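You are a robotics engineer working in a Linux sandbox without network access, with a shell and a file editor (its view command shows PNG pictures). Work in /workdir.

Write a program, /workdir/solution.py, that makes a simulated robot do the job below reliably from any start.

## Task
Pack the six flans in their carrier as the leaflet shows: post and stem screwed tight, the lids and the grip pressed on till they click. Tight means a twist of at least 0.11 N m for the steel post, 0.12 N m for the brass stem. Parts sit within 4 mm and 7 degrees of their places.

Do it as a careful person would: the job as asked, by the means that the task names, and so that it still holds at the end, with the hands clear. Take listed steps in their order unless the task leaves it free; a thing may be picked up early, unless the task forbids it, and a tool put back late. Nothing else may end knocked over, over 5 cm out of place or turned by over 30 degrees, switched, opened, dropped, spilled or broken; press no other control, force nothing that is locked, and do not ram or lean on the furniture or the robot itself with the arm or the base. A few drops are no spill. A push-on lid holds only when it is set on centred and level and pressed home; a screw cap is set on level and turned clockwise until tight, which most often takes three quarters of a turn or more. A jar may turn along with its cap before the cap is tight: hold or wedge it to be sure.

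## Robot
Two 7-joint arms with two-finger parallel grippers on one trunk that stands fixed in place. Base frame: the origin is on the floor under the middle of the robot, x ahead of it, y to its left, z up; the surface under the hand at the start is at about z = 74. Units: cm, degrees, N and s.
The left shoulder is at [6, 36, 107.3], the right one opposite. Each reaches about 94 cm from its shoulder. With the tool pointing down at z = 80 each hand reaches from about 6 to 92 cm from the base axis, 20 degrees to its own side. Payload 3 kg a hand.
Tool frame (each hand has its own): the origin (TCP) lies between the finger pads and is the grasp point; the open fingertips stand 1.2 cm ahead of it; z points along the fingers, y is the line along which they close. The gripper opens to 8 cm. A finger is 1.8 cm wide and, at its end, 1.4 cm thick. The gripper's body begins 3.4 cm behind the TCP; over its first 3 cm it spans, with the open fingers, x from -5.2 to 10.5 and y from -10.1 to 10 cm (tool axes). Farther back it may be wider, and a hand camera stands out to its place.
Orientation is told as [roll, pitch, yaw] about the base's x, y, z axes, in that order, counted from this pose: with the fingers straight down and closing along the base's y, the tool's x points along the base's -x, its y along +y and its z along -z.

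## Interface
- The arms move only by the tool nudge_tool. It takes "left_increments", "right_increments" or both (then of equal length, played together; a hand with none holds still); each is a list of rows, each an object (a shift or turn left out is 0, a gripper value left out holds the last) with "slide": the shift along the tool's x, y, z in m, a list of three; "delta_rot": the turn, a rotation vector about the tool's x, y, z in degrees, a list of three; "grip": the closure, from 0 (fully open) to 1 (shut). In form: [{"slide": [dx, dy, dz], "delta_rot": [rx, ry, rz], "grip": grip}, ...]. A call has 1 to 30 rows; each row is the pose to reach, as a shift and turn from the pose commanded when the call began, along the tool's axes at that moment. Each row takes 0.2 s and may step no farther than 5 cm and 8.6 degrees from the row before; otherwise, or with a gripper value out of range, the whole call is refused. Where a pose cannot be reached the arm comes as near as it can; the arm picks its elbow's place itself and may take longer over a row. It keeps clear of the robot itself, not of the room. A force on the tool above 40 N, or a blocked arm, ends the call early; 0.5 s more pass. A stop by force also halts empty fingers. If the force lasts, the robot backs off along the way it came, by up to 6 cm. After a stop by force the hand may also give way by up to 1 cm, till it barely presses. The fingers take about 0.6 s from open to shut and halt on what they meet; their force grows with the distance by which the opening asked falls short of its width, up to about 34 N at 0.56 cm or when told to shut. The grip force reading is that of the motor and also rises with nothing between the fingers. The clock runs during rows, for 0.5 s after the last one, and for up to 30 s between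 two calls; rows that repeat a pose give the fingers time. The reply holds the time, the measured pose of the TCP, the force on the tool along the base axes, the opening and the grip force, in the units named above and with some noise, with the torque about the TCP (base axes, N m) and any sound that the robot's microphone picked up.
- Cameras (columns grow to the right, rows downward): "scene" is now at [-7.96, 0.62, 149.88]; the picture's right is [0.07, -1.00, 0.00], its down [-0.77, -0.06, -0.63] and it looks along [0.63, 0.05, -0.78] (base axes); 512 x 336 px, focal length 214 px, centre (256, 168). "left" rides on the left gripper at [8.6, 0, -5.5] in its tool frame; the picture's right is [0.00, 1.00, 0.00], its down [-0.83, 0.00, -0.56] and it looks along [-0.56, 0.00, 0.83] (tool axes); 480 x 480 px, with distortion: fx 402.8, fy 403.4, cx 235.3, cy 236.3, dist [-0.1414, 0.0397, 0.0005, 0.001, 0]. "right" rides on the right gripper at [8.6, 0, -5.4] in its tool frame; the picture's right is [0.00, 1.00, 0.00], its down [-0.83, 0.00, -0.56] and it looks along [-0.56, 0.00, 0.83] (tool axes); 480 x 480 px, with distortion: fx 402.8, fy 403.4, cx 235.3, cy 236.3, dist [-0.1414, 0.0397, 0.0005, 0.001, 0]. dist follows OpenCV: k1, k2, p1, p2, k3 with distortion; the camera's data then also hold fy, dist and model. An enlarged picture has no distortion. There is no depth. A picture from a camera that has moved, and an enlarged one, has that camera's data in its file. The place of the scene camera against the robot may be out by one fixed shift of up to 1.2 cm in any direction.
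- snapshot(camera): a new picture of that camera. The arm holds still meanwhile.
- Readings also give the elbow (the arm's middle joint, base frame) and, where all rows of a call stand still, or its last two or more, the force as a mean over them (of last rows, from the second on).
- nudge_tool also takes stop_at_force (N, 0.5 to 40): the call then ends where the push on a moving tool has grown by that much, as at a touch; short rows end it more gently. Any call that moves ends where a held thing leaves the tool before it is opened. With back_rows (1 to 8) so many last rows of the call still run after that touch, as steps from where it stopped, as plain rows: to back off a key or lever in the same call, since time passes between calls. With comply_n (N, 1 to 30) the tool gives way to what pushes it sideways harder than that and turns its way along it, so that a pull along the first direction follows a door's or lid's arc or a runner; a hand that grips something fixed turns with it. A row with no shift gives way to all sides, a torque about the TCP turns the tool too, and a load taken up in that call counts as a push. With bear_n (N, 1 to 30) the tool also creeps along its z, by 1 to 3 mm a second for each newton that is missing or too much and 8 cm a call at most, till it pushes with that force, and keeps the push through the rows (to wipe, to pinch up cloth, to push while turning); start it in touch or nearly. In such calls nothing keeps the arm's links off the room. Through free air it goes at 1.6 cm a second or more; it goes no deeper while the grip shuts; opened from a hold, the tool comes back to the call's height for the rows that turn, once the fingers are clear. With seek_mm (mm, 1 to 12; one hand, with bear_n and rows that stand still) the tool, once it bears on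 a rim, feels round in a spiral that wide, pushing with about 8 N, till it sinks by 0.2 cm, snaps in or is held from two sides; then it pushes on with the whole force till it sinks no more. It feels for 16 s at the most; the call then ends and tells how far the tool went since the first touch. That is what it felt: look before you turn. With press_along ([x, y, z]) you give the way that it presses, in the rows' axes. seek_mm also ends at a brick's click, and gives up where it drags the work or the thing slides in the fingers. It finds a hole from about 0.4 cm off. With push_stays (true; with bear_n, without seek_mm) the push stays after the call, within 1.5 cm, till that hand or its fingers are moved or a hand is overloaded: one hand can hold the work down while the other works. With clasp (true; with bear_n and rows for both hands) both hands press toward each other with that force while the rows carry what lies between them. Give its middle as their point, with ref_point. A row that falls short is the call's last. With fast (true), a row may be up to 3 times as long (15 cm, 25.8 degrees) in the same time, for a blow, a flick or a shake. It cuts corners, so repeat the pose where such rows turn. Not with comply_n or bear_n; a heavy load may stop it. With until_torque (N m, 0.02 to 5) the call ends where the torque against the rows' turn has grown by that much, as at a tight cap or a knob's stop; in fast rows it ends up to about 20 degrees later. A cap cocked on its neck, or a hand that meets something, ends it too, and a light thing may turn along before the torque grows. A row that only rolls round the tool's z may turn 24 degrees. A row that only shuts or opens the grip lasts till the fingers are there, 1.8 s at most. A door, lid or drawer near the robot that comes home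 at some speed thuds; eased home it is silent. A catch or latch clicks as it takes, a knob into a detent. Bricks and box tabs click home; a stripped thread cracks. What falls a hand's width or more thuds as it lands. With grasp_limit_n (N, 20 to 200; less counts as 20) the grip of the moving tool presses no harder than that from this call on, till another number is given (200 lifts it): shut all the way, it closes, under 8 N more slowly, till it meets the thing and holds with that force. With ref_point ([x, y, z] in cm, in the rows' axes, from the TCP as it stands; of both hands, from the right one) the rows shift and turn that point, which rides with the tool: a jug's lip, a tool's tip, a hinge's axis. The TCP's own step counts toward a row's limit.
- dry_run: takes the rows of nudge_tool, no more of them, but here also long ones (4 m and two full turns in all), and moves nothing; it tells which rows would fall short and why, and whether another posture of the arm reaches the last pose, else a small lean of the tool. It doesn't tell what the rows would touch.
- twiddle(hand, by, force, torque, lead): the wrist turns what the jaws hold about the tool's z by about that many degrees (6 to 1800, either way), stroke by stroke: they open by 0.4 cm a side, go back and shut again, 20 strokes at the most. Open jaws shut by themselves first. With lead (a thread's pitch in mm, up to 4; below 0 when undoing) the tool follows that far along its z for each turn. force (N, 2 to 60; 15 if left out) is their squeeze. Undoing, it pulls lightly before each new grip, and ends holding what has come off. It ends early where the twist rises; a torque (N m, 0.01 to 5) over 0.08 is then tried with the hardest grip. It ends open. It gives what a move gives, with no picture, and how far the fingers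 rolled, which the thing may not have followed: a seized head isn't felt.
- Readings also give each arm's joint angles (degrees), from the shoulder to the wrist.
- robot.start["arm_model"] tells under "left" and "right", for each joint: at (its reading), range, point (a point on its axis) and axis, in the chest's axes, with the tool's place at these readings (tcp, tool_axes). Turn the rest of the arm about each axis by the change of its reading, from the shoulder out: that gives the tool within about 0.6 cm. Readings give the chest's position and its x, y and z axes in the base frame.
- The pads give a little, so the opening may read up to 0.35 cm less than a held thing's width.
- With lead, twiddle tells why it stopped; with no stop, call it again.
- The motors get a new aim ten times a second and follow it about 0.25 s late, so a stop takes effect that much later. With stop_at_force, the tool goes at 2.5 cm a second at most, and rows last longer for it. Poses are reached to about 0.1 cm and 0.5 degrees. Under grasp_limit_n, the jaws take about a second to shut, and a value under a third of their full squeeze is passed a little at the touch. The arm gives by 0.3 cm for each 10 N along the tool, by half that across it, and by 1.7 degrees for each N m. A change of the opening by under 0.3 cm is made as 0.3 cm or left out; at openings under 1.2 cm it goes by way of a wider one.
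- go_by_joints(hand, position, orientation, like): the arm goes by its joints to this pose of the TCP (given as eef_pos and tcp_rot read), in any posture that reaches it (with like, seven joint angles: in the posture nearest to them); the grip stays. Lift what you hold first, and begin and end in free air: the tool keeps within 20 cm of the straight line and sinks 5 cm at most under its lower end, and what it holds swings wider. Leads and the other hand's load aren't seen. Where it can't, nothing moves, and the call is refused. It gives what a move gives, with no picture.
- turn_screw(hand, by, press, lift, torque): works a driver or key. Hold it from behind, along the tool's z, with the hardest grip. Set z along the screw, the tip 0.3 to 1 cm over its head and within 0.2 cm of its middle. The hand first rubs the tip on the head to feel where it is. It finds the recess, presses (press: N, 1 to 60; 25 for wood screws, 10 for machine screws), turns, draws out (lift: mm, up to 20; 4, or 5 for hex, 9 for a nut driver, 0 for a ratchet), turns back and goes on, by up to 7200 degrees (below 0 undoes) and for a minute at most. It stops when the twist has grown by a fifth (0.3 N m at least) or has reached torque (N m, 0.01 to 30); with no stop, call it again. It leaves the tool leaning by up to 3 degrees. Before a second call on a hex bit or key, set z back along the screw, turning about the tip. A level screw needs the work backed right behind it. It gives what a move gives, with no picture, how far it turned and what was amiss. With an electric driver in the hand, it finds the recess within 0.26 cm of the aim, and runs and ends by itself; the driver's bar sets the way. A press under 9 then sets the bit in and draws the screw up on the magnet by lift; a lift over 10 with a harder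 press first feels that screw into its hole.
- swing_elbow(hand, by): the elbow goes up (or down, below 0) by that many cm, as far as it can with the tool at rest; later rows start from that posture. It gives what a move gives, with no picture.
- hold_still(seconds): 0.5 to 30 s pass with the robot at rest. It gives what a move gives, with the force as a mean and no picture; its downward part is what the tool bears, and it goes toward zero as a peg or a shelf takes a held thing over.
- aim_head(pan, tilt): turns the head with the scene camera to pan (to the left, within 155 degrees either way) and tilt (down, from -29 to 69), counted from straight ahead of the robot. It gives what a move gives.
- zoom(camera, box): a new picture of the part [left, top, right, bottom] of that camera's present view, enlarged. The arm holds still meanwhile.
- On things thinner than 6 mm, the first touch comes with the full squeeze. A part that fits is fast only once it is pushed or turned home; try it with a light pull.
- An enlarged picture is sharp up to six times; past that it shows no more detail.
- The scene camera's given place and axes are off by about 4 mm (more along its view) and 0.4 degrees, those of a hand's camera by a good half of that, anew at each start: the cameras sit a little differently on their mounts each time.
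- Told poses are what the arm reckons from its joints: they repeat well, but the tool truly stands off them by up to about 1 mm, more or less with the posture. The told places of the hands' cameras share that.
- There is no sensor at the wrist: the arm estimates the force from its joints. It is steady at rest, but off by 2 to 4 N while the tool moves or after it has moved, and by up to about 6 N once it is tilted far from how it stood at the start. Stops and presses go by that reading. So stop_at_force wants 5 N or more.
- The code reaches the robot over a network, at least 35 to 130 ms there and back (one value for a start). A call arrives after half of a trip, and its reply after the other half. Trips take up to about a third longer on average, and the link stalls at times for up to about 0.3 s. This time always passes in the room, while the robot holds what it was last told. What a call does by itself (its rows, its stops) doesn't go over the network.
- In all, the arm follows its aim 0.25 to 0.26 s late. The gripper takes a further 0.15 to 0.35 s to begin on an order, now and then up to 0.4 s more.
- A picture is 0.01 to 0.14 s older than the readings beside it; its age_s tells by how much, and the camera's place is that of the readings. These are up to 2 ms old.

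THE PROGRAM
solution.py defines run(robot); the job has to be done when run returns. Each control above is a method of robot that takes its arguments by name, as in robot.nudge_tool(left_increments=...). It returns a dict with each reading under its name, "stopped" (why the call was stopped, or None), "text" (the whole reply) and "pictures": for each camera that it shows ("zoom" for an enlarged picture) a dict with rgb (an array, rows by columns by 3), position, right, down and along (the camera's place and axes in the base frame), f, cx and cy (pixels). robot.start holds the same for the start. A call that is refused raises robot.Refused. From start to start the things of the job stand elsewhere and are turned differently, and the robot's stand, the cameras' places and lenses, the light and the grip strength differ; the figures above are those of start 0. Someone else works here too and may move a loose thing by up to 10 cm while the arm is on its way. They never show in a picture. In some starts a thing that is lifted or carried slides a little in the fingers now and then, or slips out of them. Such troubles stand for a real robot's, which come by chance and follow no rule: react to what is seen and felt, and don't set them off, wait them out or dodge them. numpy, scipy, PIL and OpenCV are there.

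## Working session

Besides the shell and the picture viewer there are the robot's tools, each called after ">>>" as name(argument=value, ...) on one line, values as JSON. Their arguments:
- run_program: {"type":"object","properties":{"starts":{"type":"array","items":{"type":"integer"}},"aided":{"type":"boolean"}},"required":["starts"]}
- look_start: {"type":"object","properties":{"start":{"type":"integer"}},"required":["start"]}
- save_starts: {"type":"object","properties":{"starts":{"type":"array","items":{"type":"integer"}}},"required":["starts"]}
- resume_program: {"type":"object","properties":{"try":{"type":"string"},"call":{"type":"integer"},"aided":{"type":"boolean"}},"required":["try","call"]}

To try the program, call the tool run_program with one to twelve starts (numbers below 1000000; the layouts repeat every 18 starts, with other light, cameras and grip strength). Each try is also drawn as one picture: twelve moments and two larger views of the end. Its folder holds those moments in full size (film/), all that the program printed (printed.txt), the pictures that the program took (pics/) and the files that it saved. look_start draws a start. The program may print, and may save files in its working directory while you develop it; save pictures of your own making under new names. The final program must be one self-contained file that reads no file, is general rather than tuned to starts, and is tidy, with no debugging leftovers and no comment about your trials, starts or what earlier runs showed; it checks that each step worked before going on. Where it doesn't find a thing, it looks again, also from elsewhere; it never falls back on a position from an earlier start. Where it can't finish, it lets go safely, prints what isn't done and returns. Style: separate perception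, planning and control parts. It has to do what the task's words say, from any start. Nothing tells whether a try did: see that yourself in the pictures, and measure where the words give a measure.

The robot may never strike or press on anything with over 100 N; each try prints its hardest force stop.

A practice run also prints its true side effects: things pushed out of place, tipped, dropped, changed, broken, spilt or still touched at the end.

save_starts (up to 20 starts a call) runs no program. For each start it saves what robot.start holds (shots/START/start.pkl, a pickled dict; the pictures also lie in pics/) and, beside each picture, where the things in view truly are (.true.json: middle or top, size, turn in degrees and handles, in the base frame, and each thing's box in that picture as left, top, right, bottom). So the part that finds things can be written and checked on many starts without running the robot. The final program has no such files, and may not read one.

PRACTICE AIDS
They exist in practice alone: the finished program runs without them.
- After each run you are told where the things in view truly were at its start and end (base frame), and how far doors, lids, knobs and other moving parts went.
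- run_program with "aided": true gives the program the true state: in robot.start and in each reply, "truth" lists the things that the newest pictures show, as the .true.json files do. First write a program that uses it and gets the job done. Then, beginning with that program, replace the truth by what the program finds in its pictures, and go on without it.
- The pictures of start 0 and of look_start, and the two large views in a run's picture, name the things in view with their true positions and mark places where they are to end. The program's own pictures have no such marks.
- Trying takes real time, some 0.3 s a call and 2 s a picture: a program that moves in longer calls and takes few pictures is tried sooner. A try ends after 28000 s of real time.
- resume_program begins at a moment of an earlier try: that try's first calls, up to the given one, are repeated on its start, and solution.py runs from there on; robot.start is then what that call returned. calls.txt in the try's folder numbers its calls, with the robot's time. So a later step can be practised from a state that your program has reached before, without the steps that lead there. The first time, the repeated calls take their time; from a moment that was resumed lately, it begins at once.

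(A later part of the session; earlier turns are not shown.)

```bash
cd /workdir && ls && cat build.sh && wc -l src/*.py && cat src/a_head.py src/b_parts.py src/c_see.py
```

```text
build.sh
dev
pics
runs
shots
solution.py
src
src_v1
src_v2
src_v3a
start0
#!/bin/sh
cd /workdir; cat src/a_head.py src/b_parts.py src/c_see.py src/d_plan.py src/e_ctrl.py src/f_job.py > dev/sol.py
if [ "$1" = final ]; then grep -v '#DBG' dev/sol.py > solution.py; else cat dev/sol.py dev/log.py $1 > solution.py; fi
python -c "import ast;ast.parse(open('solution.py').read())"
  106 src/a_head.py
  270 src/b_parts.py
  503 src/c_see.py
  405 src/d_plan.py
  227 src/e_ctrl.py
  467 src/f_job.py
 1978 total
"""Packs six flans into their two-tier carrier.

The order is the leaflet's: three moulds, three lids, steel post, upper tier,
three moulds, three lids, brass stem, wooden grip.

The file has five parts: geometry, perception (finding things in pictures),
planning (where the hands go), control (moving and feeling) and the job itself.
Lengths are in cm, angles in degrees, forces in N and twists in N m.
"""
import re
from dataclasses import dataclass, field, replace
from functools import cached_property

import cv2
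import numpy as np
from scipy import ndimage
from scipy.optimize import least_squares
from scipy.spatial.transform import Rotation

# ---------------------------------------------------------------------------
# Geometry
# ---------------------------------------------------------------------------

TABLE = 74.0
UP = np.array([0.0, 0.0, 1.0])


def turn(vector):
    """The rotation matrix of a rotation vector."""
    return Rotation.from_rotvec(vector, degrees=True).as_matrix()


def heading(angle):
    """The level unit vector at this angle (or these angles) from the x axis."""
    angle = np.radians(angle)
    return np.stack([np.cos(angle), np.sin(angle), np.zeros_like(angle)], axis=-1)


def bearing(vector):
    """The angle of a vector from the x axis, seen from above."""
    return float(np.degrees(np.arctan2(vector[1], vector[0])))


def wrap(angle, period=360.0):
    """The equivalent angle nearest to zero."""
    return (angle + period / 2) % period - period / 2


def apart(a, b):
    """The level distance between two points."""
    return float(np.hypot(a[0] - b[0], a[1] - b[1]))


@dataclass
class Pose:
    """A frame: its origin and its axes (as columns). A thing's origin is its foot."""
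    origin: np.ndarray
    axes: np.ndarray = field(default_factory=lambda: np.eye(3))

    @staticmethod
    def upright(place, z, yaw=0.0):
        return Pose(np.array([place[0], place[1], z], float), turn(yaw * UP))

    def __matmul__(self, other):
        return Pose(self.apply(other.origin), self.axes @ other.axes)

    def apply(self, points):
        return np.asarray(points, float) @ self.axes.T + self.origin

    def inverse(self):
        return Pose(-self.axes.T @ self.origin, self.axes.T)

    def shifted(self, shift):
        return Pose(self.origin + shift, self.axes)

    def at_height(self, z):
        return self.shifted((z - self.z) * UP)

    @property
    def z(self):
        return float(self.origin[2])

    @property
    def yaw(self):
        return wrap(bearing(self.axes[:, 1]) - 90)

    @property
    def pitch(self):
        return float(-np.degrees(np.arcsin(np.clip(self.axes[2, 0], -1, 1))))

    @property
    def tilt(self):
        return float(np.degrees(np.arccos(np.clip(self.axes[2, 2], -1, 1))))


def turned(*profile, sides=72):
    """Points on a solid of revolution (or a prism), from (radius, height) pairs."""
    around = heading(np.arange(sides) * 360 / sides)
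    return np.vstack([radius * around + height * UP for radius, height in profile])


def lattice(xs, ys, zs):
    """All points with these coordinates."""
    return np.stack(np.meshgrid(xs, ys, zs), axis=-1).reshape(-1, 3).astype(float)


# ---------------------------------------------------------------------------
# The parts of the carrier
# ---------------------------------------------------------------------------

@dataclass(eq=False)
class Shape:
    """A convex shape, and the mix of log colours that is higher inside it than around it."""
    points: np.ndarray
    colour: tuple = None
    contrast: float = None

    @cached_property
    def middle(self):
        return (self.points.min(axis=0) + self.points.max(axis=0)) / 2

    def at(self, offset):
        return replace(self, points=self.points + offset)


@dataclass(eq=False)
class Part:
    """A kind of part. Heights count from its foot."""
    name: str
    shape: Shape
    redness: tuple      # range of log(red / green) inside the shape
    yellowness: tuple   # range of log(green / blue)
    solids: tuple       # (radius, height) of the cylinders that enclose it
    grasp: float        # height at which the pads take it
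    width: float        # its width there
    opening: float      # opening of the fingers on their way round it
    entry: float        # how far above its place it begins to meet its seat
    gap: float          # how far above its place it may rest before it is pressed or screwed home
    symmetry: int = 10  # step between the turns that are as good as each other
    squeeze: float = 200.0
    waist: tuple = None     # height and width at which it is taken when it lies, if not as when it stands

    @property
    def radius(self):
        return self.solids[0][0]

    @property
    def height(self):
        return max(height for _, height in self.solids)

    @cached_property
    def body(self):
        """Points on the edges and the underside of the cylinders that enclose it."""
        return turned((self.radius / 3, 0.0), (self.radius / 1.5, 0.0), (self.radius, 0.0), *self.solids, sides=16)


@dataclass(eq=False)
class Slot:
    """The place of a part's foot, in the frame of the base or of the tier on its post."""
    part: Part
    offset: np.ndarray
    on_tier: bool = False


LEAFLET_SLOPE = np.array([np.sin(np.radians(30)), 0.0, np.cos(np.radians(30))])
LEAFLET_WIDTH, LEAFLET_HEIGHT = 42.0, 30.0
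LEAFLET = Shape(np.array([up * LEAFLET_SLOPE + [0, side * LEAFLET_WIDTH / 2, 0]
                          for up in (0, LEAFLET_HEIGHT) for side in (-1, 1)]), (1.5, 0, -0.5), 0.2)
HOLDER = Shape(lattice([-5.55, 5.55], [-2.38, 2.38], [0, 2.0]), (2, -1, -2), 0.35)
SOCKET = np.array([3.2, 0.0, 0.5])
DISC = Shape(turned((8.88, 0.0), (8.88, 0.4)), (1, -1, 0), 0.4)
HUB_HOLE = Shape(turned((0.45, 2.4)), (-1, 0, 0), 0.2)
RING = (Shape(turned((2.46, 1.37)), (-1, 0, 0), 0.2), Shape(turned((2.86, 1.37)), (1, 0, 0), 0.2))
RING_PLACES = 5.67 * heading(np.array([0.0, 120.0, 240.0]))
HUB_FLATS = 22.5 + 45 * np.arange(8)
FEET = 0.8

MOULD = Part("flan mould", Shape(turned((2.66, 4.62)), (1, 0, -1), 0.3),
             redness=(0.3, 1.25), yellowness=(0.5, 3.0), solids=((2.85, 4.6),),
             grasp=3.6, width=5.6, opening=8.0, entry=1.2, gap=0.4, squeeze=20.0)
LID = Part("lid", Shape(turned((3.22, 0.0), (3.22, 0.87)), (0.7, 0.9, -0.6), 0.17),
           redness=(-0.2, 0.35), yellowness=(-0.2, 0.5), solids=((3.2, 0.87), (0.8, 2.3)),
           grasp=2.22, width=1.5, opening=4.0, entry=0.6, gap=0.42, waist=(0.45, 6.4))
POST = Part("steel post", Shape(turned((0.84, 0.0), (0.84, 6.8))),
            redness=(-1.0, 1.0), yellowness=(-1.0, 1.0), solids=((0.95, 6.8), (0.4, 10.3)),
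            grasp=7.0, width=1.6, opening=3.6, entry=1.2, gap=0.85, symmetry=60, waist=(5.6, 1.7))
TIER = Part("upper tier", DISC,
            redness=(0.8, 4.0), yellowness=(-0.5, 0.7), solids=((8.9, 1.55), (1.2, 2.4)),
            grasp=2.85, width=2.3, opening=4.0, entry=3.5, gap=0.4, symmetry=120)
STEM = Part("brass stem", Shape(turned((0.924, 1.5), (0.924, 6.2), sides=6), (0.5, 0.5, -1), 0.3),
            redness=(0.0, 0.85), yellowness=(0.5, 3.0), solids=((0.95, 6.2), (0.4, 7.3)),
            grasp=5.5, width=1.6, opening=3.6, entry=1.1, gap=0.8, symmetry=60, waist=(5.0, 1.7))
GRIP = Part("wooden grip",
            Shape(turned((1.3, 0.0), (1.62, 0.8), (1.78, 2.1), (1.6, 2.7), (0.9, 3.2)), (1, -1, 0), 0.25),
            redness=(0.3, 1.15), yellowness=(0.2, 1.1), solids=((1.8, 3.2),),
            grasp=2.1, width=3.55, opening=5.6, entry=1.1, gap=0.7)

PARTS = (TIER, MOULD, LID, GRIP, STEM, POST)
SCREWED = (POST, STEM)
PRESSED = (LID, GRIP)

# For parts that have fallen: the outline of the bulk, and marks that tell the top from the foot.
ALL_ROUND = {
    MOULD: [Shape(turned((2.2, 0.0), (2.78, 4.6))), MOULD.shape],
    LID: [LID.shape, Shape(turned((0.75, 2.3)))],
    POST: [POST.shape, Shape(turned((0.4, 6.8), (0.4, 10.3)))],
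    TIER: [DISC, HUB_HOLE],
    STEM: [Shape(turned((0.84, 0.0), (0.84, 6.2))), Shape(turned((0.4, 6.2), (0.4, 7.3)))],
    GRIP: [Shape(turned((1.48, 0.0), (1.78, 2.1), (1.6, 2.7), (0.9, 3.2))), Shape(turned((0.45, 0.0)))],
}

TIER_SLOT = Slot(TIER, 8.4 * UP)
STEPS = ([Slot(MOULD, ring + 1.2 * UP) for ring in RING_PLACES],
         [Slot(LID, ring + 5.2 * UP) for ring in RING_PLACES],
         [Slot(POST, 1.6 * UP)],
         [TIER_SLOT],
         [Slot(MOULD, ring + 0.4 * UP, on_tier=True) for ring in RING_PLACES],
         [Slot(LID, ring + 4.4 * UP, on_tier=True) for ring in RING_PLACES],
         [Slot(STEM, 2.4 * UP, on_tier=True)],
         [Slot(GRIP, 8.6 * UP, on_tier=True)])
SLOTS = [slot for step in STEPS for slot in step]


@dataclass(eq=False)
class Thing:
    """A loose part. Unless it has fallen, it stands on the table or in the holder."""
    part: Part
    pose: Pose
    fallen: bool = False

    def solids(self):
        """Upright cylinders (x, y, radius, top) that enclose it."""
        lean = np.sin(np.radians(self.pose.tilt))
        shares = np.linspace(0, 1, 6) if self.fallen else [1]
        return [(x, y, radius, z + lean * radius) for radius, height in self.part.solids
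                for x, y, z in self.pose.apply(np.outer(shares, height * UP))]


@dataclass
class World:
    """What is known of the table."""
    leaflet: Pose = None
    holder: Pose = None
    base: Pose = None
    tier: Pose = None   # set once the tier is on the post
    loose: list = field(default_factory=list)
    packed: list = field(default_factory=list)
    tight: list = field(default_factory=list)
    racked: list = field(default_factory=lambda: list(SCREWED))     # the parts that stand in the holder

    @property
    def deck(self):
        """The level of the carrier that is being filled."""
        return self.tier or self.base

    @property
    def skew(self):
        """How far the tier's rings are turned from those of the base."""
        return wrap(self.tier.yaw - self.base.yaw, 120)

    def open_slots(self):
        """The slots that are left of the leaflet's present step."""
        left = ([slot for slot in step if slot not in self.packed] for step in STEPS)
        return next((slots for slots in left if slots), [])

    def things(self, part):
        return [thing for thing in self.loose if thing.part is part]

    def missing(self, part):
        """How many such parts are neither packed nor found."""
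        return sum(slot.part is part and slot not in self.packed for slot in SLOTS) - len(self.things(part))

    def forget(self, thing):
        """Drops a thing that wasn't found. Those in the holder are only ever found together."""
        self.loose = [other for other in self.loose
                      if other is not thing and not (thing.part in self.racked and other.part in self.racked)]

    def take(self, thing):
        self.loose.remove(thing)
        self.racked = [part for part in self.racked if part is not thing.part]

    def pack(self, slot):
        self.packed.append(slot)
        if slot is TIER_SLOT:
            self.tier = self.home(slot)

    def set_deck(self, deck):
        if self.tier:
            self.tier, self.base = deck, Pose.upright(deck.origin, TABLE, self.base.yaw)
        else:
            self.base = deck

    def set_holder(self, holder):
        """Notes the holder, with the parts that still stand in its sockets."""
        self.holder = holder
        for part in self.racked:
            if self.missing(part):
                self.loose.append(Thing(part, holder))
            self.things(part)[0].pose = self.socket(part)

    def socket(self, part):
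        return self.holder @ Pose(SOCKET if part is STEM else SOCKET * [-1, 1, 1])

    def home(self, slot):
        deck = self.tier if slot.on_tier else self.base
        place = deck.apply(slot.offset)
        return Pose.upright(place, place[2], deck.yaw)

    def carrier_solids(self):
        """Upright cylinders (x, y, radius, top) that enclose the carrier as it stands."""
        x, y, z = self.base.origin
        solids = [(x, y, 8.9, z + 1.2), (x, y, 0.4, z + 2.8)]
        solids += [(x, y, 2.9, z + 2.2) for x, y, z in self.base.apply(RING_PLACES)]
        return solids + [solid for slot in self.packed for solid in Thing(slot.part, self.home(slot)).solids()]

    def obstacles(self, without=None):
        solids = self.carrier_solids()
        solids += [solid for thing in self.loose if thing is not without for solid in thing.solids()]
        if self.holder:
            solids += [(x, y, 3.2, z) for x, y, z in self.holder.apply(lattice([-3.2, 0, 3.2], [0], [2.0]))]
        return Obstacles(np.array(solids), self.leaflet)

    def in_plain_sight(self, camera, point, margin=0.0):
        """Whether neither the leaflet nor the carrier stands between the two."""
        ray = point + np.linspace(0, 1, 150)[:, None] * (camera - point)
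        solids = self.carrier_solids() if self.base else np.zeros((0, 4))
        return Obstacles(np.array(solids), self.leaflet).clearance(ray) > margin


@dataclass
class Obstacles:
    """The table, the leaflet with its stand, and upright cylinders."""
    cylinders: np.ndarray
    leaflet: Pose

    def gaps(self, points, sizes=0.0):
        """The gap from points, or balls, to each obstacle. Heights are better known than places, so they count more."""
        x, y, radius, top = self.cylinders.T[..., None]
        lowest = points[:, 2] - sizes
        beside = np.hypot(points[:, 0] - x, points[:, 1] - y) - np.maximum(radius, 0.9) - sizes
        to_cylinders = np.maximum(beside, 2.5 * (lowest - top)).min(axis=1)
        local = self.leaflet.inverse().apply(points)
        to_leaflet = np.max([local @ np.cross(LEAFLET_SLOPE, [0, 1, 0]),
                             np.abs(local[:, 1]) - LEAFLET_WIDTH / 2,
                             local[:, 2] - LEAFLET_HEIGHT * LEAFLET_SLOPE[2]], axis=0) - sizes
        return np.append(to_cylinders, [to_leaflet.min() - 0.5, 2.5 * (lowest.min() - TABLE)])

    def floor(self, places):
        """The height of whatever is under each of these places."""
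        x, y, radius, top = self.cylinders.T
        return np.where(np.hypot(places[..., :1] - x, places[..., 1:2] - y) < radius, top, TABLE).max(axis=-1)

    def room(self, place):
        """How far a place on the table is from the nearest thing."""
        return float(self.gaps(np.array([[place[0], place[1], TABLE]]))[:-1].min())

    def clearance(self, points):
        return float(self.gaps(points).min())
< truncated lines 382-606 >
... STEM) else 1.25):
                found.append((score + fit.support[0], fit.pose))
    return found


def distinct(found, part):
    """The poses of these sightings, clearest first, without those that overlap a clearer one."""
    kept = []
    for _, pose in sorted(found, key=lambda sighting: -sighting[0]):
        if all(apart(pose.origin, other.origin) > 1.5 * part.radius for other in kept):
            kept.append(pose)
    return kept


def find_parts(view, world, part, around, reach):
    return distinct(sightings(view, world, part, around, reach), part)


def find_leaflet(view):
    guesses = [guess for yaw in range(-24, 25, 3)
               for guess in scan(view, [LEAFLET], Pose.upright((82, 0), TABLE, yaw), (16, 26), 0.5)[:3]]
    guesses.sort(key=lambda guess: -guess[0])
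    fit = best_of([refine([view], [LEAFLET], pose, 1.0, yaw=10) for _, pose in guesses[:12]], 0.3)
    return fit and fit.pose


def find_base(view, leaflet):
    """The empty base: the red disc with a steel washer, not a red hub, in its middle."""
    for disc in find_parts(view, World(leaflet), TIER, Pose.upright((62, 0), TABLE + FEET), (30, 45)):
        washer = view.project(disc.apply(turned((0.3, 0.8), (0.7, 0.8), sides=12)))
        if np.median(sample(view.channel((1, -1, 0)), washer)) < 0.7:
            return disc.at_height(TABLE)
    return None


def find_holder(world, looks):
    """The holder, from the brass stem in its socket. Its x axis points from the post to the stem."""
    shapes, fits = [HOLDER, STEM.shape.at(SOCKET)], []
    for view, around, reach in looks:
        stems = find_parts(view, world, STEM, around.at_height(TABLE + SOCKET[2]), reach)
        for stem in [stem for stem in stems if has_room(world, STEM, stem)][:4]:
            guesses = []
            for yaw in range(0, 360, 4):
                pose = Pose.upright(stem.origin, TABLE, yaw).shifted(-SOCKET[0] * heading(yaw))
                guesses += scan(view, shapes, pose, 0.3, 0.15)[:1]
            guesses.sort(key=lambda guess: -guess[0])
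            fits += [refine([view], shapes, pose, 0.3, yaw=10) for _, pose in guesses[:4]]
    fit = best_of([fit for fit in fits if fit.support[0] > 0.45], 0.4)
    return fit and fit.pose


def has_room(world, part, pose):
    """Whether a part can stand there, beside the things that are known to lie on the table."""
    return all(apart(pose.origin, thing.pose.origin) > part.radius + thing.part.radius - 0.5
               for thing in world.loose if thing.part not in SCREWED)


def find_missing(world, looks):
    """Adds to the world what it lacks, from looks given as (view, middle, reach)."""
    for part in (TIER, MOULD, LID, GRIP):
        found = [sighting for view, around, reach in looks if world.missing(part)
                 for sighting in sightings(view, world, part, around, reach)]
        for pose in distinct(found, part):
            if world.missing(part) and has_room(world, part, pose):
                world.loose.append(Thing(part, pose))
    holder = any(world.missing(part) for part in world.racked) and find_holder(world, looks)
    if holder:
        world.set_holder(holder)


def deck_shapes(world):
    """What shows of the carrier from above: a disc, and a ring, mould or lid at each place."""
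    floor = 0.0 if world.tier else FEET
    shapes = [DISC.at(floor * UP)]
    for ring in RING_PLACES:
        stack = [slot for slot in world.packed
                 if slot.on_tier == bool(world.tier) and apart(slot.offset, ring) < 1]
        if stack:
            shapes.append(stack[-1].part.shape.at(stack[-1].offset))
        else:
            shapes += [shape.at(ring + floor * UP) for shape in RING]
    return shapes


def find_deck(view, world, tilt):
    """The pose of the carrier's open level, which may have moved and turned, and may tilt so much."""
    shapes = deck_shapes(world)
    last = Pose.upright(world.deck.origin, world.deck.z, world.deck.yaw)
    guesses = [last]
    for _, pose in scan(view, shapes[:1], last, 12.0, 0.4)[:2]:
        disc = refine([view], shapes[:1], pose, 0.5).pose
        turns = [Pose.upright(disc.origin, disc.z, last.yaw + by) for by in range(-60, 61, 3)]
        guesses.append(max(turns, key=lambda guess: match(view, shapes[1:], guess, np.zeros(3), 0.2)))
    fit = best_of([refine([view], shapes, guess, 0.5, tilt=tilt, yaw=5) for guess in guesses], 0.3)
    return fit and fit.pose.at_height(last.z)


def confirm_deck(view, world):
    """The pose of the carrier's open level, if a close view of a part of it shows it about where it was."""
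    fit = refine([view], deck_shapes(world), world.deck, 0.45, shift=0.15, tilt=0.5 if world.tier else 0.01, yaw=0.5)
    print(' hover', round(fit.support.sum() / fit.in_view.sum(), 2), round(apart(fit.pose.origin, world.deck.origin), 2))  #DBG
    return fit.pose if fit.support.sum() > 0.45 * fit.in_view.sum() else None


def find_again(view, world, thing):
    """A loose thing's pose, from a hand camera's picture of the place where it was."""
    if thing.part in world.racked:
        holder = find_holder(world, [(view, world.holder @ Pose(SOCKET), 4.0)])
        return holder and holder @ world.holder.inverse() @ thing.pose
    for pose in find_parts(view, world, thing.part, thing.pose, 4.0):
        return find_deck(view, World(tier=pose), tilt=0.01) if thing.part is TIER else pose
    return None


def find_slide(view, part, pose):
    """How far below this pose a part in the fingers shows."""
    shapes, slides = [DISC, HUB_HOLE] if part is TIER else [part.shape], np.arange(-0.4, 2.4, 0.05)
    scores = match(view, shapes, pose, -np.outer(slides, UP), 0.15) * (1 - 0.05 * np.abs(slides))
    fit = refine([view], shapes, pose.shifted(-slides[np.argmax(scores)] * UP), 0.35, shift=0.01, rise=0.3)
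    return pose.z - fit.pose.z if fit.support.sum() > 0.35 else 0.0


def shows_at(view, part, pose):
    """Whether the part shows in that place."""
    fit = refine([view], [part.shape], pose, 0.5, shift=0.5, rise=0.1)
    print(' shows', fit.support.round(2), round(apart(fit.pose.origin, pose.origin), 2))  #DBG
    return fit.support[0] > 0.35 * fit.in_view[0] and apart(fit.pose.origin, pose.origin) < 0.6


def find_bare_base(view, around):
    """The empty base, in a picture of a camera that isn't calibrated yet."""
    disc = [DISC.at(FEET * UP)]
    fit = best_of([refine([view], disc, pose, 0.9, rise=0.5)
                   for _, pose in scan(view, disc, around, 12.0, 0.5)[:3]], 0.3)
    return fit and fit.pose.at_height(TABLE)


def calibrate(pictures, base):
    """A hand camera's correction, from pictures of the base taken from several sides."""
    disc = DISC.at(FEET * UP)
    correction = np.zeros(6)
    for _ in range(3):
        views = [View(picture, correction) for picture in pictures]
        fits = [refine([view], [disc], base, 0.9, rise=0.5) for view in views]

        def misses(values):
            foot = [values[6], values[7], TABLE]
            along = [np.sum((fit.edges - View(picture, values[:6]).project(fit.points + foot)) * fit.normals, axis=1)
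                     for picture, fit in zip(pictures, fits)]
            return np.concatenate([np.concatenate(along) - values[8], 12 * values[:6], 6 * values[8:]])

        solved = least_squares(misses, np.r_[correction, base.origin[:2], 0.0]).x
        correction, base = solved[:6], Pose.upright(solved[6:8], TABLE)
    if min(fit.support[0] for fit in fits) < 0.35 or max(apart(f.pose.origin, base.origin) for f in fits) > 0.15:
        return None
    return correction


# ---------------------------------------------------------------------------
# Perception: things that may have fallen, in pictures from several sides
# ---------------------------------------------------------------------------

OUT_OF_VIEW = 1000.0
LEAST = 0.62


def edge_gaps(view, points, normals, order):
    """How many pixels each outline point is from an edge that runs its way."""
    pixels = view.project(points)
    ways = np.round(np.degrees(np.arctan2(normals[:, 1], normals[:, 0])) / 15) % 12
    places = np.broadcast_arrays(ways, pixels[..., 1], pixels[..., 0])
    gaps = ndimage.map_coordinates(view.edge_distances, places, order=order, mode="nearest")
    return np.where(view.shows(pixels, points[..., 2]), gaps, OUT_OF_VIEW)


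def share_in_view(merits, gaps):
    """The mean merit of the outline points that are in view, unless these are too few."""
    return np.mean(merits, axis=-1) / np.maximum(np.mean(gaps < OUT_OF_VIEW, axis=-1), 0.6)


def attitudes(step):
    """Axes whose z points every way, about step degrees apart."""
    for tilt in np.arange(0, 181, step):
        count = max(1, round(360 / step * np.sin(np.radians(tilt))))
        yield from turn(tilt * heading(np.arange(count) * 360 / count))


def resting_guesses(views, obstacles, part, near):
    """Poses in which a part may have come to rest near a place, likeliest first."""
    ticks, fine = np.arange(-17, 17.1, 0.7), np.arange(-27, 27.1, 0.25)
    places = lattice(ticks, ticks, [0]).reshape(len(ticks), len(ticks), 1, 3)
    floor = obstacles.floor(lattice(fine, fine, [0]).reshape(len(fine), len(fine), 3) + near)
    slack = (0.4 + 0.06 * part.radius) / views[0].pixel_size(np.array([near[0], near[1], TABLE + 3]))
    guesses = []
    for axes in attitudes(15):
        pose = Pose(np.array([near[0], near[1], TABLE + 3]), axes) @ Pose(-part.height / 2 * UP)
        body = pose.apply(part.body * [0.9, 0.9, 1]) + places
        lifts = np.max(sample(floor, 4 * (body - near - fine[0])) - body[..., 2], axis=-1)
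        shifts = places + lifts[..., None, None] * UP
        outlines = [(view, *outline(view, ALL_ROUND[part][0], pose, 20)) for view in views]
        gaps = np.dstack([edge_gaps(view, pose.apply(rim) + shifts, normals, 0) for view, rim, normals in outlines])
        scores = share_in_view(1 / (1 + (gaps / slack) ** 4), gaps)
        peaks = (scores == ndimage.maximum_filter(scores, size=5)) & (scores > 0.3)
        guesses += [(score, pose.shifted(shift[0])) for score, shift in zip(scores[peaks], shifts[peaks])]
    return [pose for _, pose in sorted(guesses, key=lambda guess: -guess[0])]


def snap_to_edges(views, shapes, pose):
    """Fits outlines to edges of any colour. Returns the pose, and the share of each outline that lies on them."""
    middle = Pose(shapes[0].middle)
    for tolerance in (6.0, 3.0, 1.5):
        outlines = [(view, *outline(view, shape, pose, 48)) for shape in shapes for view in views]

        def placed(values, start=pose):
            return start @ middle @ Pose(values[:3], turn([*(10 * values[3:]), 0])) @ middle.inverse()

        def gaps(values):
            trial = placed(values)
            return np.concatenate([edge_gaps(view, trial.apply(rim), normals, 1) for view, rim, normals in outlines])

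        solved = least_squares(gaps, np.zeros(5), loss="arctan", f_scale=tolerance, max_nfev=12)
        pose = placed(solved.x)
    left = solved.fun.reshape(len(shapes), -1)
    return pose, share_in_view(left < 1.5, left)


def unrest(obstacles, part, pose):
    """How far a part would float over all that could bear it or, below zero, be sunk into the table."""
    body, rims = pose.apply(part.body), pose.apply(np.vstack([shape.points for shape in ALL_ROUND[part]]))
    return max(0.0, np.min(body[:, 2] - obstacles.floor(body))) + min(0.0, rims[:, 2].min() - TABLE)


def imbalance(obstacles, part, pose):
    """How far the middle of a part with nothing to lean on would be beside the points on which it rests."""
    body = pose.apply(part.body)
    if obstacles.gaps(body)[:-1].min() < 1.0:
        return 0.0
    feet = cv2.convexHull(body[body[:, 2] < body[:, 2].min() + 0.5, :2].astype(np.float32))
    return max(0.0, -cv2.pointPolygonTest(feet, pose.apply(part.height / 3 * UP)[:2].tolist(), True))


def right_way_up(views, obstacles, part, pose):
    """The pose or its reverse, whichever can rest so and shows the marks that would face the cameras."""
    bulk, *marks = ALL_ROUND[part]
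    options = []
    for way in (pose, pose @ Pose(2 * bulk.middle, turn([180, 0, 0]))):
        facing = [mark for mark in marks if np.sign(mark.middle[2] - bulk.middle[2]) * way.axes[2, 2] > -0.5]
        way, (support, *shown) = snap_to_edges(views, [bulk, *facing], way)
        misfit = max(0.0, abs(unrest(obstacles, part, way)) - 0.4) + min(0.4, 0.2 * imbalance(obstacles, part, way))
        options.append((2 * support + max(shown, default=0.3) - misfit, way))
        print(' way', part.name, f'({way.tilt:.0f}: {support:.2f} {max(shown, default=0.3):.2f} {misfit:.1f})')  #DBG
    return max(options, key=lambda option: option[0])[1]


def find_fallen(views, world, part, near):
    """A part that lies or stands near a place, in any attitude and on anything."""
    bulk, obstacles = ALL_ROUND[part][0], world.obstacles()
    known = world.loose + [Thing(slot.part, world.home(slot)) for slot in world.packed]

    def count_near(pose, things):
        middles = [thing.pose.apply(ALL_ROUND[thing.part][0].middle) for thing in things]
        return sum(np.linalg.norm(pose.apply(bulk.middle) - middle) < 1.5 for middle in middles)

    def may_be(pose):
        return not count_near(pose, known) and (part is MOULD or sum(has_colour_of(v, part, pose) for v in views) > 1)

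    guesses = []
    for pose in resting_guesses(views, obstacles, part, near)[:1000]:
        if len(guesses) < 30 and count_near(pose, guesses) < 6 and may_be(pose):
            guesses.append(Thing(part, pose))
    fits = [snap_to_edges(views, [bulk], guess.pose) for guess in guesses]
    pose, (support,) = max((fit for fit in fits if may_be(fit[0])), key=lambda fit: fit[1][0], default=(None, [0.0]))
    if support < LEAST:
        print(' no', part.name, pose and pose.origin.round(1), round(support, 2))  #DBG
        return None
    pose = right_way_up(views, obstacles, part, pose)
    print('Fallen', part.name, pose.apply(part.height / 2 * UP).round(1), round(pose.tilt), round(support, 2), 'unrest', round(unrest(obstacles, part, pose), 1))  #DBG
    if pose.tilt < 12 and pose.z < TABLE + 0.4:
        return Thing(part, Pose.upright(pose.apply(bulk.middle), TABLE))
    return Thing(part, pose.shifted(-np.clip(unrest(obstacles, part, pose), -0.6, 0.6) * UP), fallen=True)


def hide_behind_carrier(views, world):
    for x, y, radius, top in world.carrier_solids():
        for view in views if radius > 2 else ():
            view.ignore(turned((radius, top), sides=24) + [x, y, 0], below=top - 1.6, margin=1)


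def find_strays(views, world, near):
    """Adds to the world what it lacks, as far as the pictures show it."""
    hide_behind_carrier(views, world)
    for part in PARTS:
        while part not in world.racked and world.missing(part) and (thing := find_fallen(views, world, part, near)):
            world.loose.append(thing)
    find_missing(world, [(view, Pose.upright(near, TABLE), 18) for view in views])
```

```bash
cd /workdir && sed -n 1,232p src/c_see.py
```

```text
# ---------------------------------------------------------------------------
# Perception: outlines in pictures
# ---------------------------------------------------------------------------

CEILING = 250.0


class View:
    """A picture with its camera. The correction is a shift and a turn in camera axes."""

    def __init__(self, picture, correction):
        self.picture = picture
        told = np.array([picture["right"], picture["down"], picture["along"]], float).T
        self.position = np.asarray(picture["position"], float) + told @ correction[:3]
        self.axes = told @ turn(correction[3:])
        self.focal = np.array([picture["f"], picture.get("fy", picture["f"])])
        self.centre = np.array([picture["cx"], picture["cy"]]) - 0.5
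        self.distortion = picture.get("dist", np.zeros(5))
        self.size = np.array(np.shape(picture["rgb"])[1::-1])
        self.channels = {}
        self.cover = np.pad(np.zeros(self.size[::-1] - 6, np.float32), 3, constant_values=CEILING)

    def slopes(self, points):
        local = (np.asarray(points, float) - self.position) @ self.axes
        return np.clip(local[..., :2] / np.maximum(local[..., 2:], 0.5), -9, 9)

    def project(self, points):
        x, y = np.moveaxis(self.slopes(points), -1, 0)
        k1, k2, p1, p2, k3 = self.distortion
        rr = x * x + y * y
        gain = 1 + rr * (k1 + rr * (k2 + rr * k3))
        bent = np.stack([x * gain + 2 * p1 * x * y + p2 * (rr + 2 * x * x),
                         y * gain + 2 * p2 * x * y + p1 * (rr + 2 * y * y)], axis=-1)
        return bent * self.focal + self.centre

    def pixel_size(self, point):
        return max(5.0, float((point - self.position) @ self.axes[:, 2])) / self.focal[0]

    def ignore(self, points, below=CEILING, margin=5):
        """Leaves out of account what lies behind these points and below that height."""
        hull = cv2.convexHull(np.clip(self.project(points), -5000, 5000).astype(np.int32))
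        patch = cv2.fillConvexPoly(np.zeros_like(self.cover), hull, below)
        self.cover = np.maximum(self.cover, cv2.polylines(patch, [hull], True, below, thickness=2 * margin))

    def shows(self, pixels, heights=CEILING):
        column, row = np.moveaxis(np.clip(pixels + 0.5, 0, self.size - 1).astype(int), -1, 0)
        return self.cover[row, column] < heights

    @cached_property
    def log_colour(self):
        """Logarithms of the colours: their differences hardly depend on the light."""
        rgb = np.asarray(self.picture["rgb"], np.float32)
        return np.log(cv2.GaussianBlur(rgb, (0, 0), 0.7) + 12)

    @cached_property
    def edge_distances(self):
        """For each of twelve directions, how far each pixel is from an edge of any colour that faces that way."""
        dx, dy = (cv2.Sobel(self.log_colour, -1, *order) for order in ((1, 0), (0, 1)))
        doubled = np.sum((dx + 1j * dy) ** 2, axis=-1)
        gradient = 1000 * np.sqrt(doubled)
        grain = max(2.2 * np.median(np.abs(gradient)), 100)
        edges = cv2.Canny(gradient.real.astype(np.int16), gradient.imag.astype(np.int16),
                          grain, 2 * grain, L2gradient=True) > 0
        facing = [np.abs(wrap(np.angle(gradient, deg=True) - way, 180)) < 15 for way in range(0, 180, 15)]
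        return np.array([ndimage.distance_transform_edt(~(edges & fits)) for fits in facing], np.float32)

    def channel(self, colour, blur=0.0):
        key = (colour, round(blur, 1))
        if key not in self.channels:
            image = self.log_colour @ np.array(colour, np.float32)
            self.channels[key] = cv2.GaussianBlur(image, (0, 0), blur) if blur else image
        return self.channels[key]


@dataclass
class Fit:
    """Shapes laid on a picture, with the outline points that edges bear out."""
    pose: Pose
    in_view: np.ndarray     # for each picture and shape, the share of the outline that is in view
    support: np.ndarray     # and the share that is borne out
    points: np.ndarray
    edges: np.ndarray
    normals: np.ndarray


def sample(image, pixels):
    """The values of a one-channel image at (column, row) places."""
    return ndimage.map_coordinates(image, [pixels[..., 1], pixels[..., 0]], order=1, mode="nearest")


def outline(view, shape, pose, count):
    """Evenly spread points of a shape's outline, and their outward normals in the picture."""
    flat = view.slopes(pose.apply(shape.points))
    hull = cv2.convexHull((1000 * flat).astype(np.float32), returnPoints=False)[:, 0]
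    loop = np.append(hull, hull[0])
    way = np.append(0, np.cumsum(np.linalg.norm(np.diff(flat[loop], axis=0), axis=1)))

    def along(offset):
        stations = (np.arange(count) + offset) / count * way[-1]
        return np.stack([np.interp(stations, way, c) for c in shape.points[loop].T], axis=1)

    tangents = view.project(pose.apply(along(0.8))) - view.project(pose.apply(along(0.2)))
    normals = tangents[:, ::-1] * [1, -1]
    return along(0.5), normals / (np.linalg.norm(normals, axis=1, keepdims=True) + 1e-9)


def match(view, shapes, pose, shifts, slack):
    """For each shift of the pose, how well the outlines lie on edges, give or take slack (cm)."""
    width = max(1.5, 0.8 * slack / view.pixel_size(pose.origin))
    scores = []
    for shape in shapes:
        image = view.channel(shape.colour, 0.5 * width)
        points, normals = outline(view, shape, pose, 36)
        pixels = view.project(pose.apply(points) + shifts[..., None, :])
        drop = sample(image, pixels - width * normals) - sample(image, pixels + width * normals)
        scores.append(np.mean(np.tanh(drop / shape.contrast) * view.shows(pixels), axis=-1))
    return np.mean(scores, axis=0)


def scan(view, shapes, pose, reach, step):
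    """The (score, pose) pairs within reach in x and y at which the outlines match, best first."""
    xs, ys = (np.arange(-int(r / step), int(r / step) + 1) * step for r in np.broadcast_to(reach, 2))
    shifts = lattice(xs, ys, [0]).reshape(len(ys), len(xs), 3)
    scores = match(view, shapes, pose, shifts, step)
    peaks = (scores == ndimage.maximum_filter(scores, size=5)) & (scores > 0.12)
    order = np.argsort(-scores[peaks])[:40]
    return [(score, pose.shifted(shift)) for score, shift in zip(scores[peaks][order], shifts[peaks][order])]


def nearest_edges(view, shape, pose, reach):
    """Outline points, their normals, the best edge within reach pixels of each, and its strength."""
    points, normals = outline(view, shape, pose, 120)
    pixels = view.project(pose.apply(points))
    offsets = np.arange(-2 * int(reach + 4), 2 * int(reach + 4) + 1) / 2
    lines = pixels[:, None] + offsets[:, None] * normals[:, None]
    across = normals[:, None, ::-1] * [1, -1]
    image = view.channel(shape.colour)
    profiles = np.mean([sample(image, lines + side * across) for side in (-1, 0, 1)], axis=0)
    drops = -8 * ndimage.gaussian_filter1d(profiles, 1.5, axis=1, order=1) / shape.contrast
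    crest = (drops >= ndimage.maximum_filter1d(drops, 3, axis=1)) & (np.abs(offsets) <= reach)
    merit = np.maximum(drops, 0) * crest * view.shows(lines)
    best = np.clip(np.argmax(merit * np.exp(-(offsets / reach) ** 2), axis=1), 1, len(offsets) - 2)
    rows = np.arange(len(pixels))
    before, top, after = (drops[rows, best + k] for k in (-1, 0, 1))
    fine = np.clip((after - before) / (4 * top - 2 * before - 2 * after + 1e-9), -1, 1) / 2
    return points, normals, pixels + (offsets[best] + fine)[:, None] * normals, merit[rows, best]


def refine(views, shapes, pose, reach, shift=2.0, rise=0.001, tilt=0.01, yaw=0.01):
    """Fits outlines to the pictures' edges, starting up to reach (cm) off.

    Shift, rise, tilt and yaw tell how far the pose may be expected to change.
    Blur may swell each outline a little.
    """
    pairs = [(view, shape) for view in views for shape in shapes]
    play = np.r_[shift, shift, rise, tilt, tilt, yaw, np.full(len(pairs), 0.5)]
    values = np.zeros(len(play))

    def placed(trial):
        return Pose(pose.origin + trial[:3], turn(trial[3:6]) @ pose.axes)

    pixel = np.mean([view.pixel_size(pose.origin) for view in views])
    for span in np.geomspace(max(3.0, reach / pixel), 3.0, 5):
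        found = [nearest_edges(view, shape, placed(values), span) for view, shape in pairs]
        points, normals, edges, strength = (np.array(item) for item in zip(*found))

        def misses(trial):
            pixels = [view.project(rim) for (view, _), rim in zip(pairs, placed(trial).apply(points))]
            return (np.sum((edges - pixels) * normals, axis=-1) - trial[6:, None]).ravel()

        slope = (misses(values) - [misses(values + 0.01 * unit) for unit in np.eye(len(play))]) / 0.01
        for _ in range(4):
            miss = misses(values)
            weighted = slope * np.tanh(strength.ravel()) ** 2 / (1 + (2.5 * miss / span) ** 2) ** 2
            values = values + np.linalg.solve(weighted @ slope.T + np.diag(4 / play ** 2),
                                              weighted @ miss - 4 * values / play ** 2)
    good = (np.abs(misses(values)).reshape(strength.shape) < max(1.5, 0.08 / pixel)) & (strength > 0.5)
    in_view = np.mean([view.shows(rim) for (view, _), rim in zip(pairs, edges)], axis=1)
    return Fit(placed(values), in_view, good.mean(axis=1), points[good], edges[good], normals[good])


def best_of(fits, least):
    """The fit with the most support, if it has at least that much."""
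    best = max(fits, key=lambda fit: fit.support.mean(), default=None)
    return best if best and best.support.mean() >= least else None


# ---------------------------------------------------------------------------
# Perception: the things of the job
# ---------------------------------------------------------------------------

def has_colour_of(view, part, pose):
    rim = view.project(pose.apply(outline(view, part.shape, pose, 24)[0]))
    inside = rim.mean(axis=0) + np.multiply.outer([0.2, 0.45, 0.7], rim - rim.mean(axis=0))
    tests = (((1, -1, 0), part.redness), ((0, 1, -1), part.yellowness))
    return all(low < np.median(sample(view.channel(colour), inside)) < high for colour, (low, high) in tests)


def sightings(view, world, part, around, reach):
    """(quality, pose) for each such part that stands within reach of a pose."""
    step = 0.4 if np.max(reach) > 8 else 0.2
    found = []
    for score, pose in scan(view, [part.shape], around, reach, step):
        middle = pose.origin + part.height / 2 * UP
        if score > 0.45 and has_colour_of(view, part, pose) and world.in_plain_sight(view.position, middle):
            fit = refine([view], [part.shape], pose, 1.25 * step)
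            if score + fit.support[0] > (1.0 if part in (TIER, STEM) else 1.25):
                found.append((score + fit.support[0], fit.pose))
    return found


def distinct(found, part):
    """The poses of these sightings, clearest first, without those that overlap a clearer one."""
    kept = []
    for _, pose in sorted(found, key=lambda sighting: -sighting[0]):
        if all(apart(pose.origin, other.origin) > 1.5 * part.radius for other in kept):
            kept.append(pose)
    return kept


def find_parts(view, world, part, around, reach):
    return distinct(sightings(view, world, part, around, reach), part)


def find_leaflet(view):
    guesses = [guess for yaw in range(-24, 25, 3)
               for guess in scan(view, [LEAFLET], Pose.upright((82, 0), TABLE, yaw), (16, 26), 0.5)[:3]]
    guesses.sort(key=lambda guess: -guess[0])
    fit = best_of([refine([view], [LEAFLET], pose, 1.0, yaw=10) for _, pose in guesses[:12]], 0.3)
    return fit and fit.pose
```

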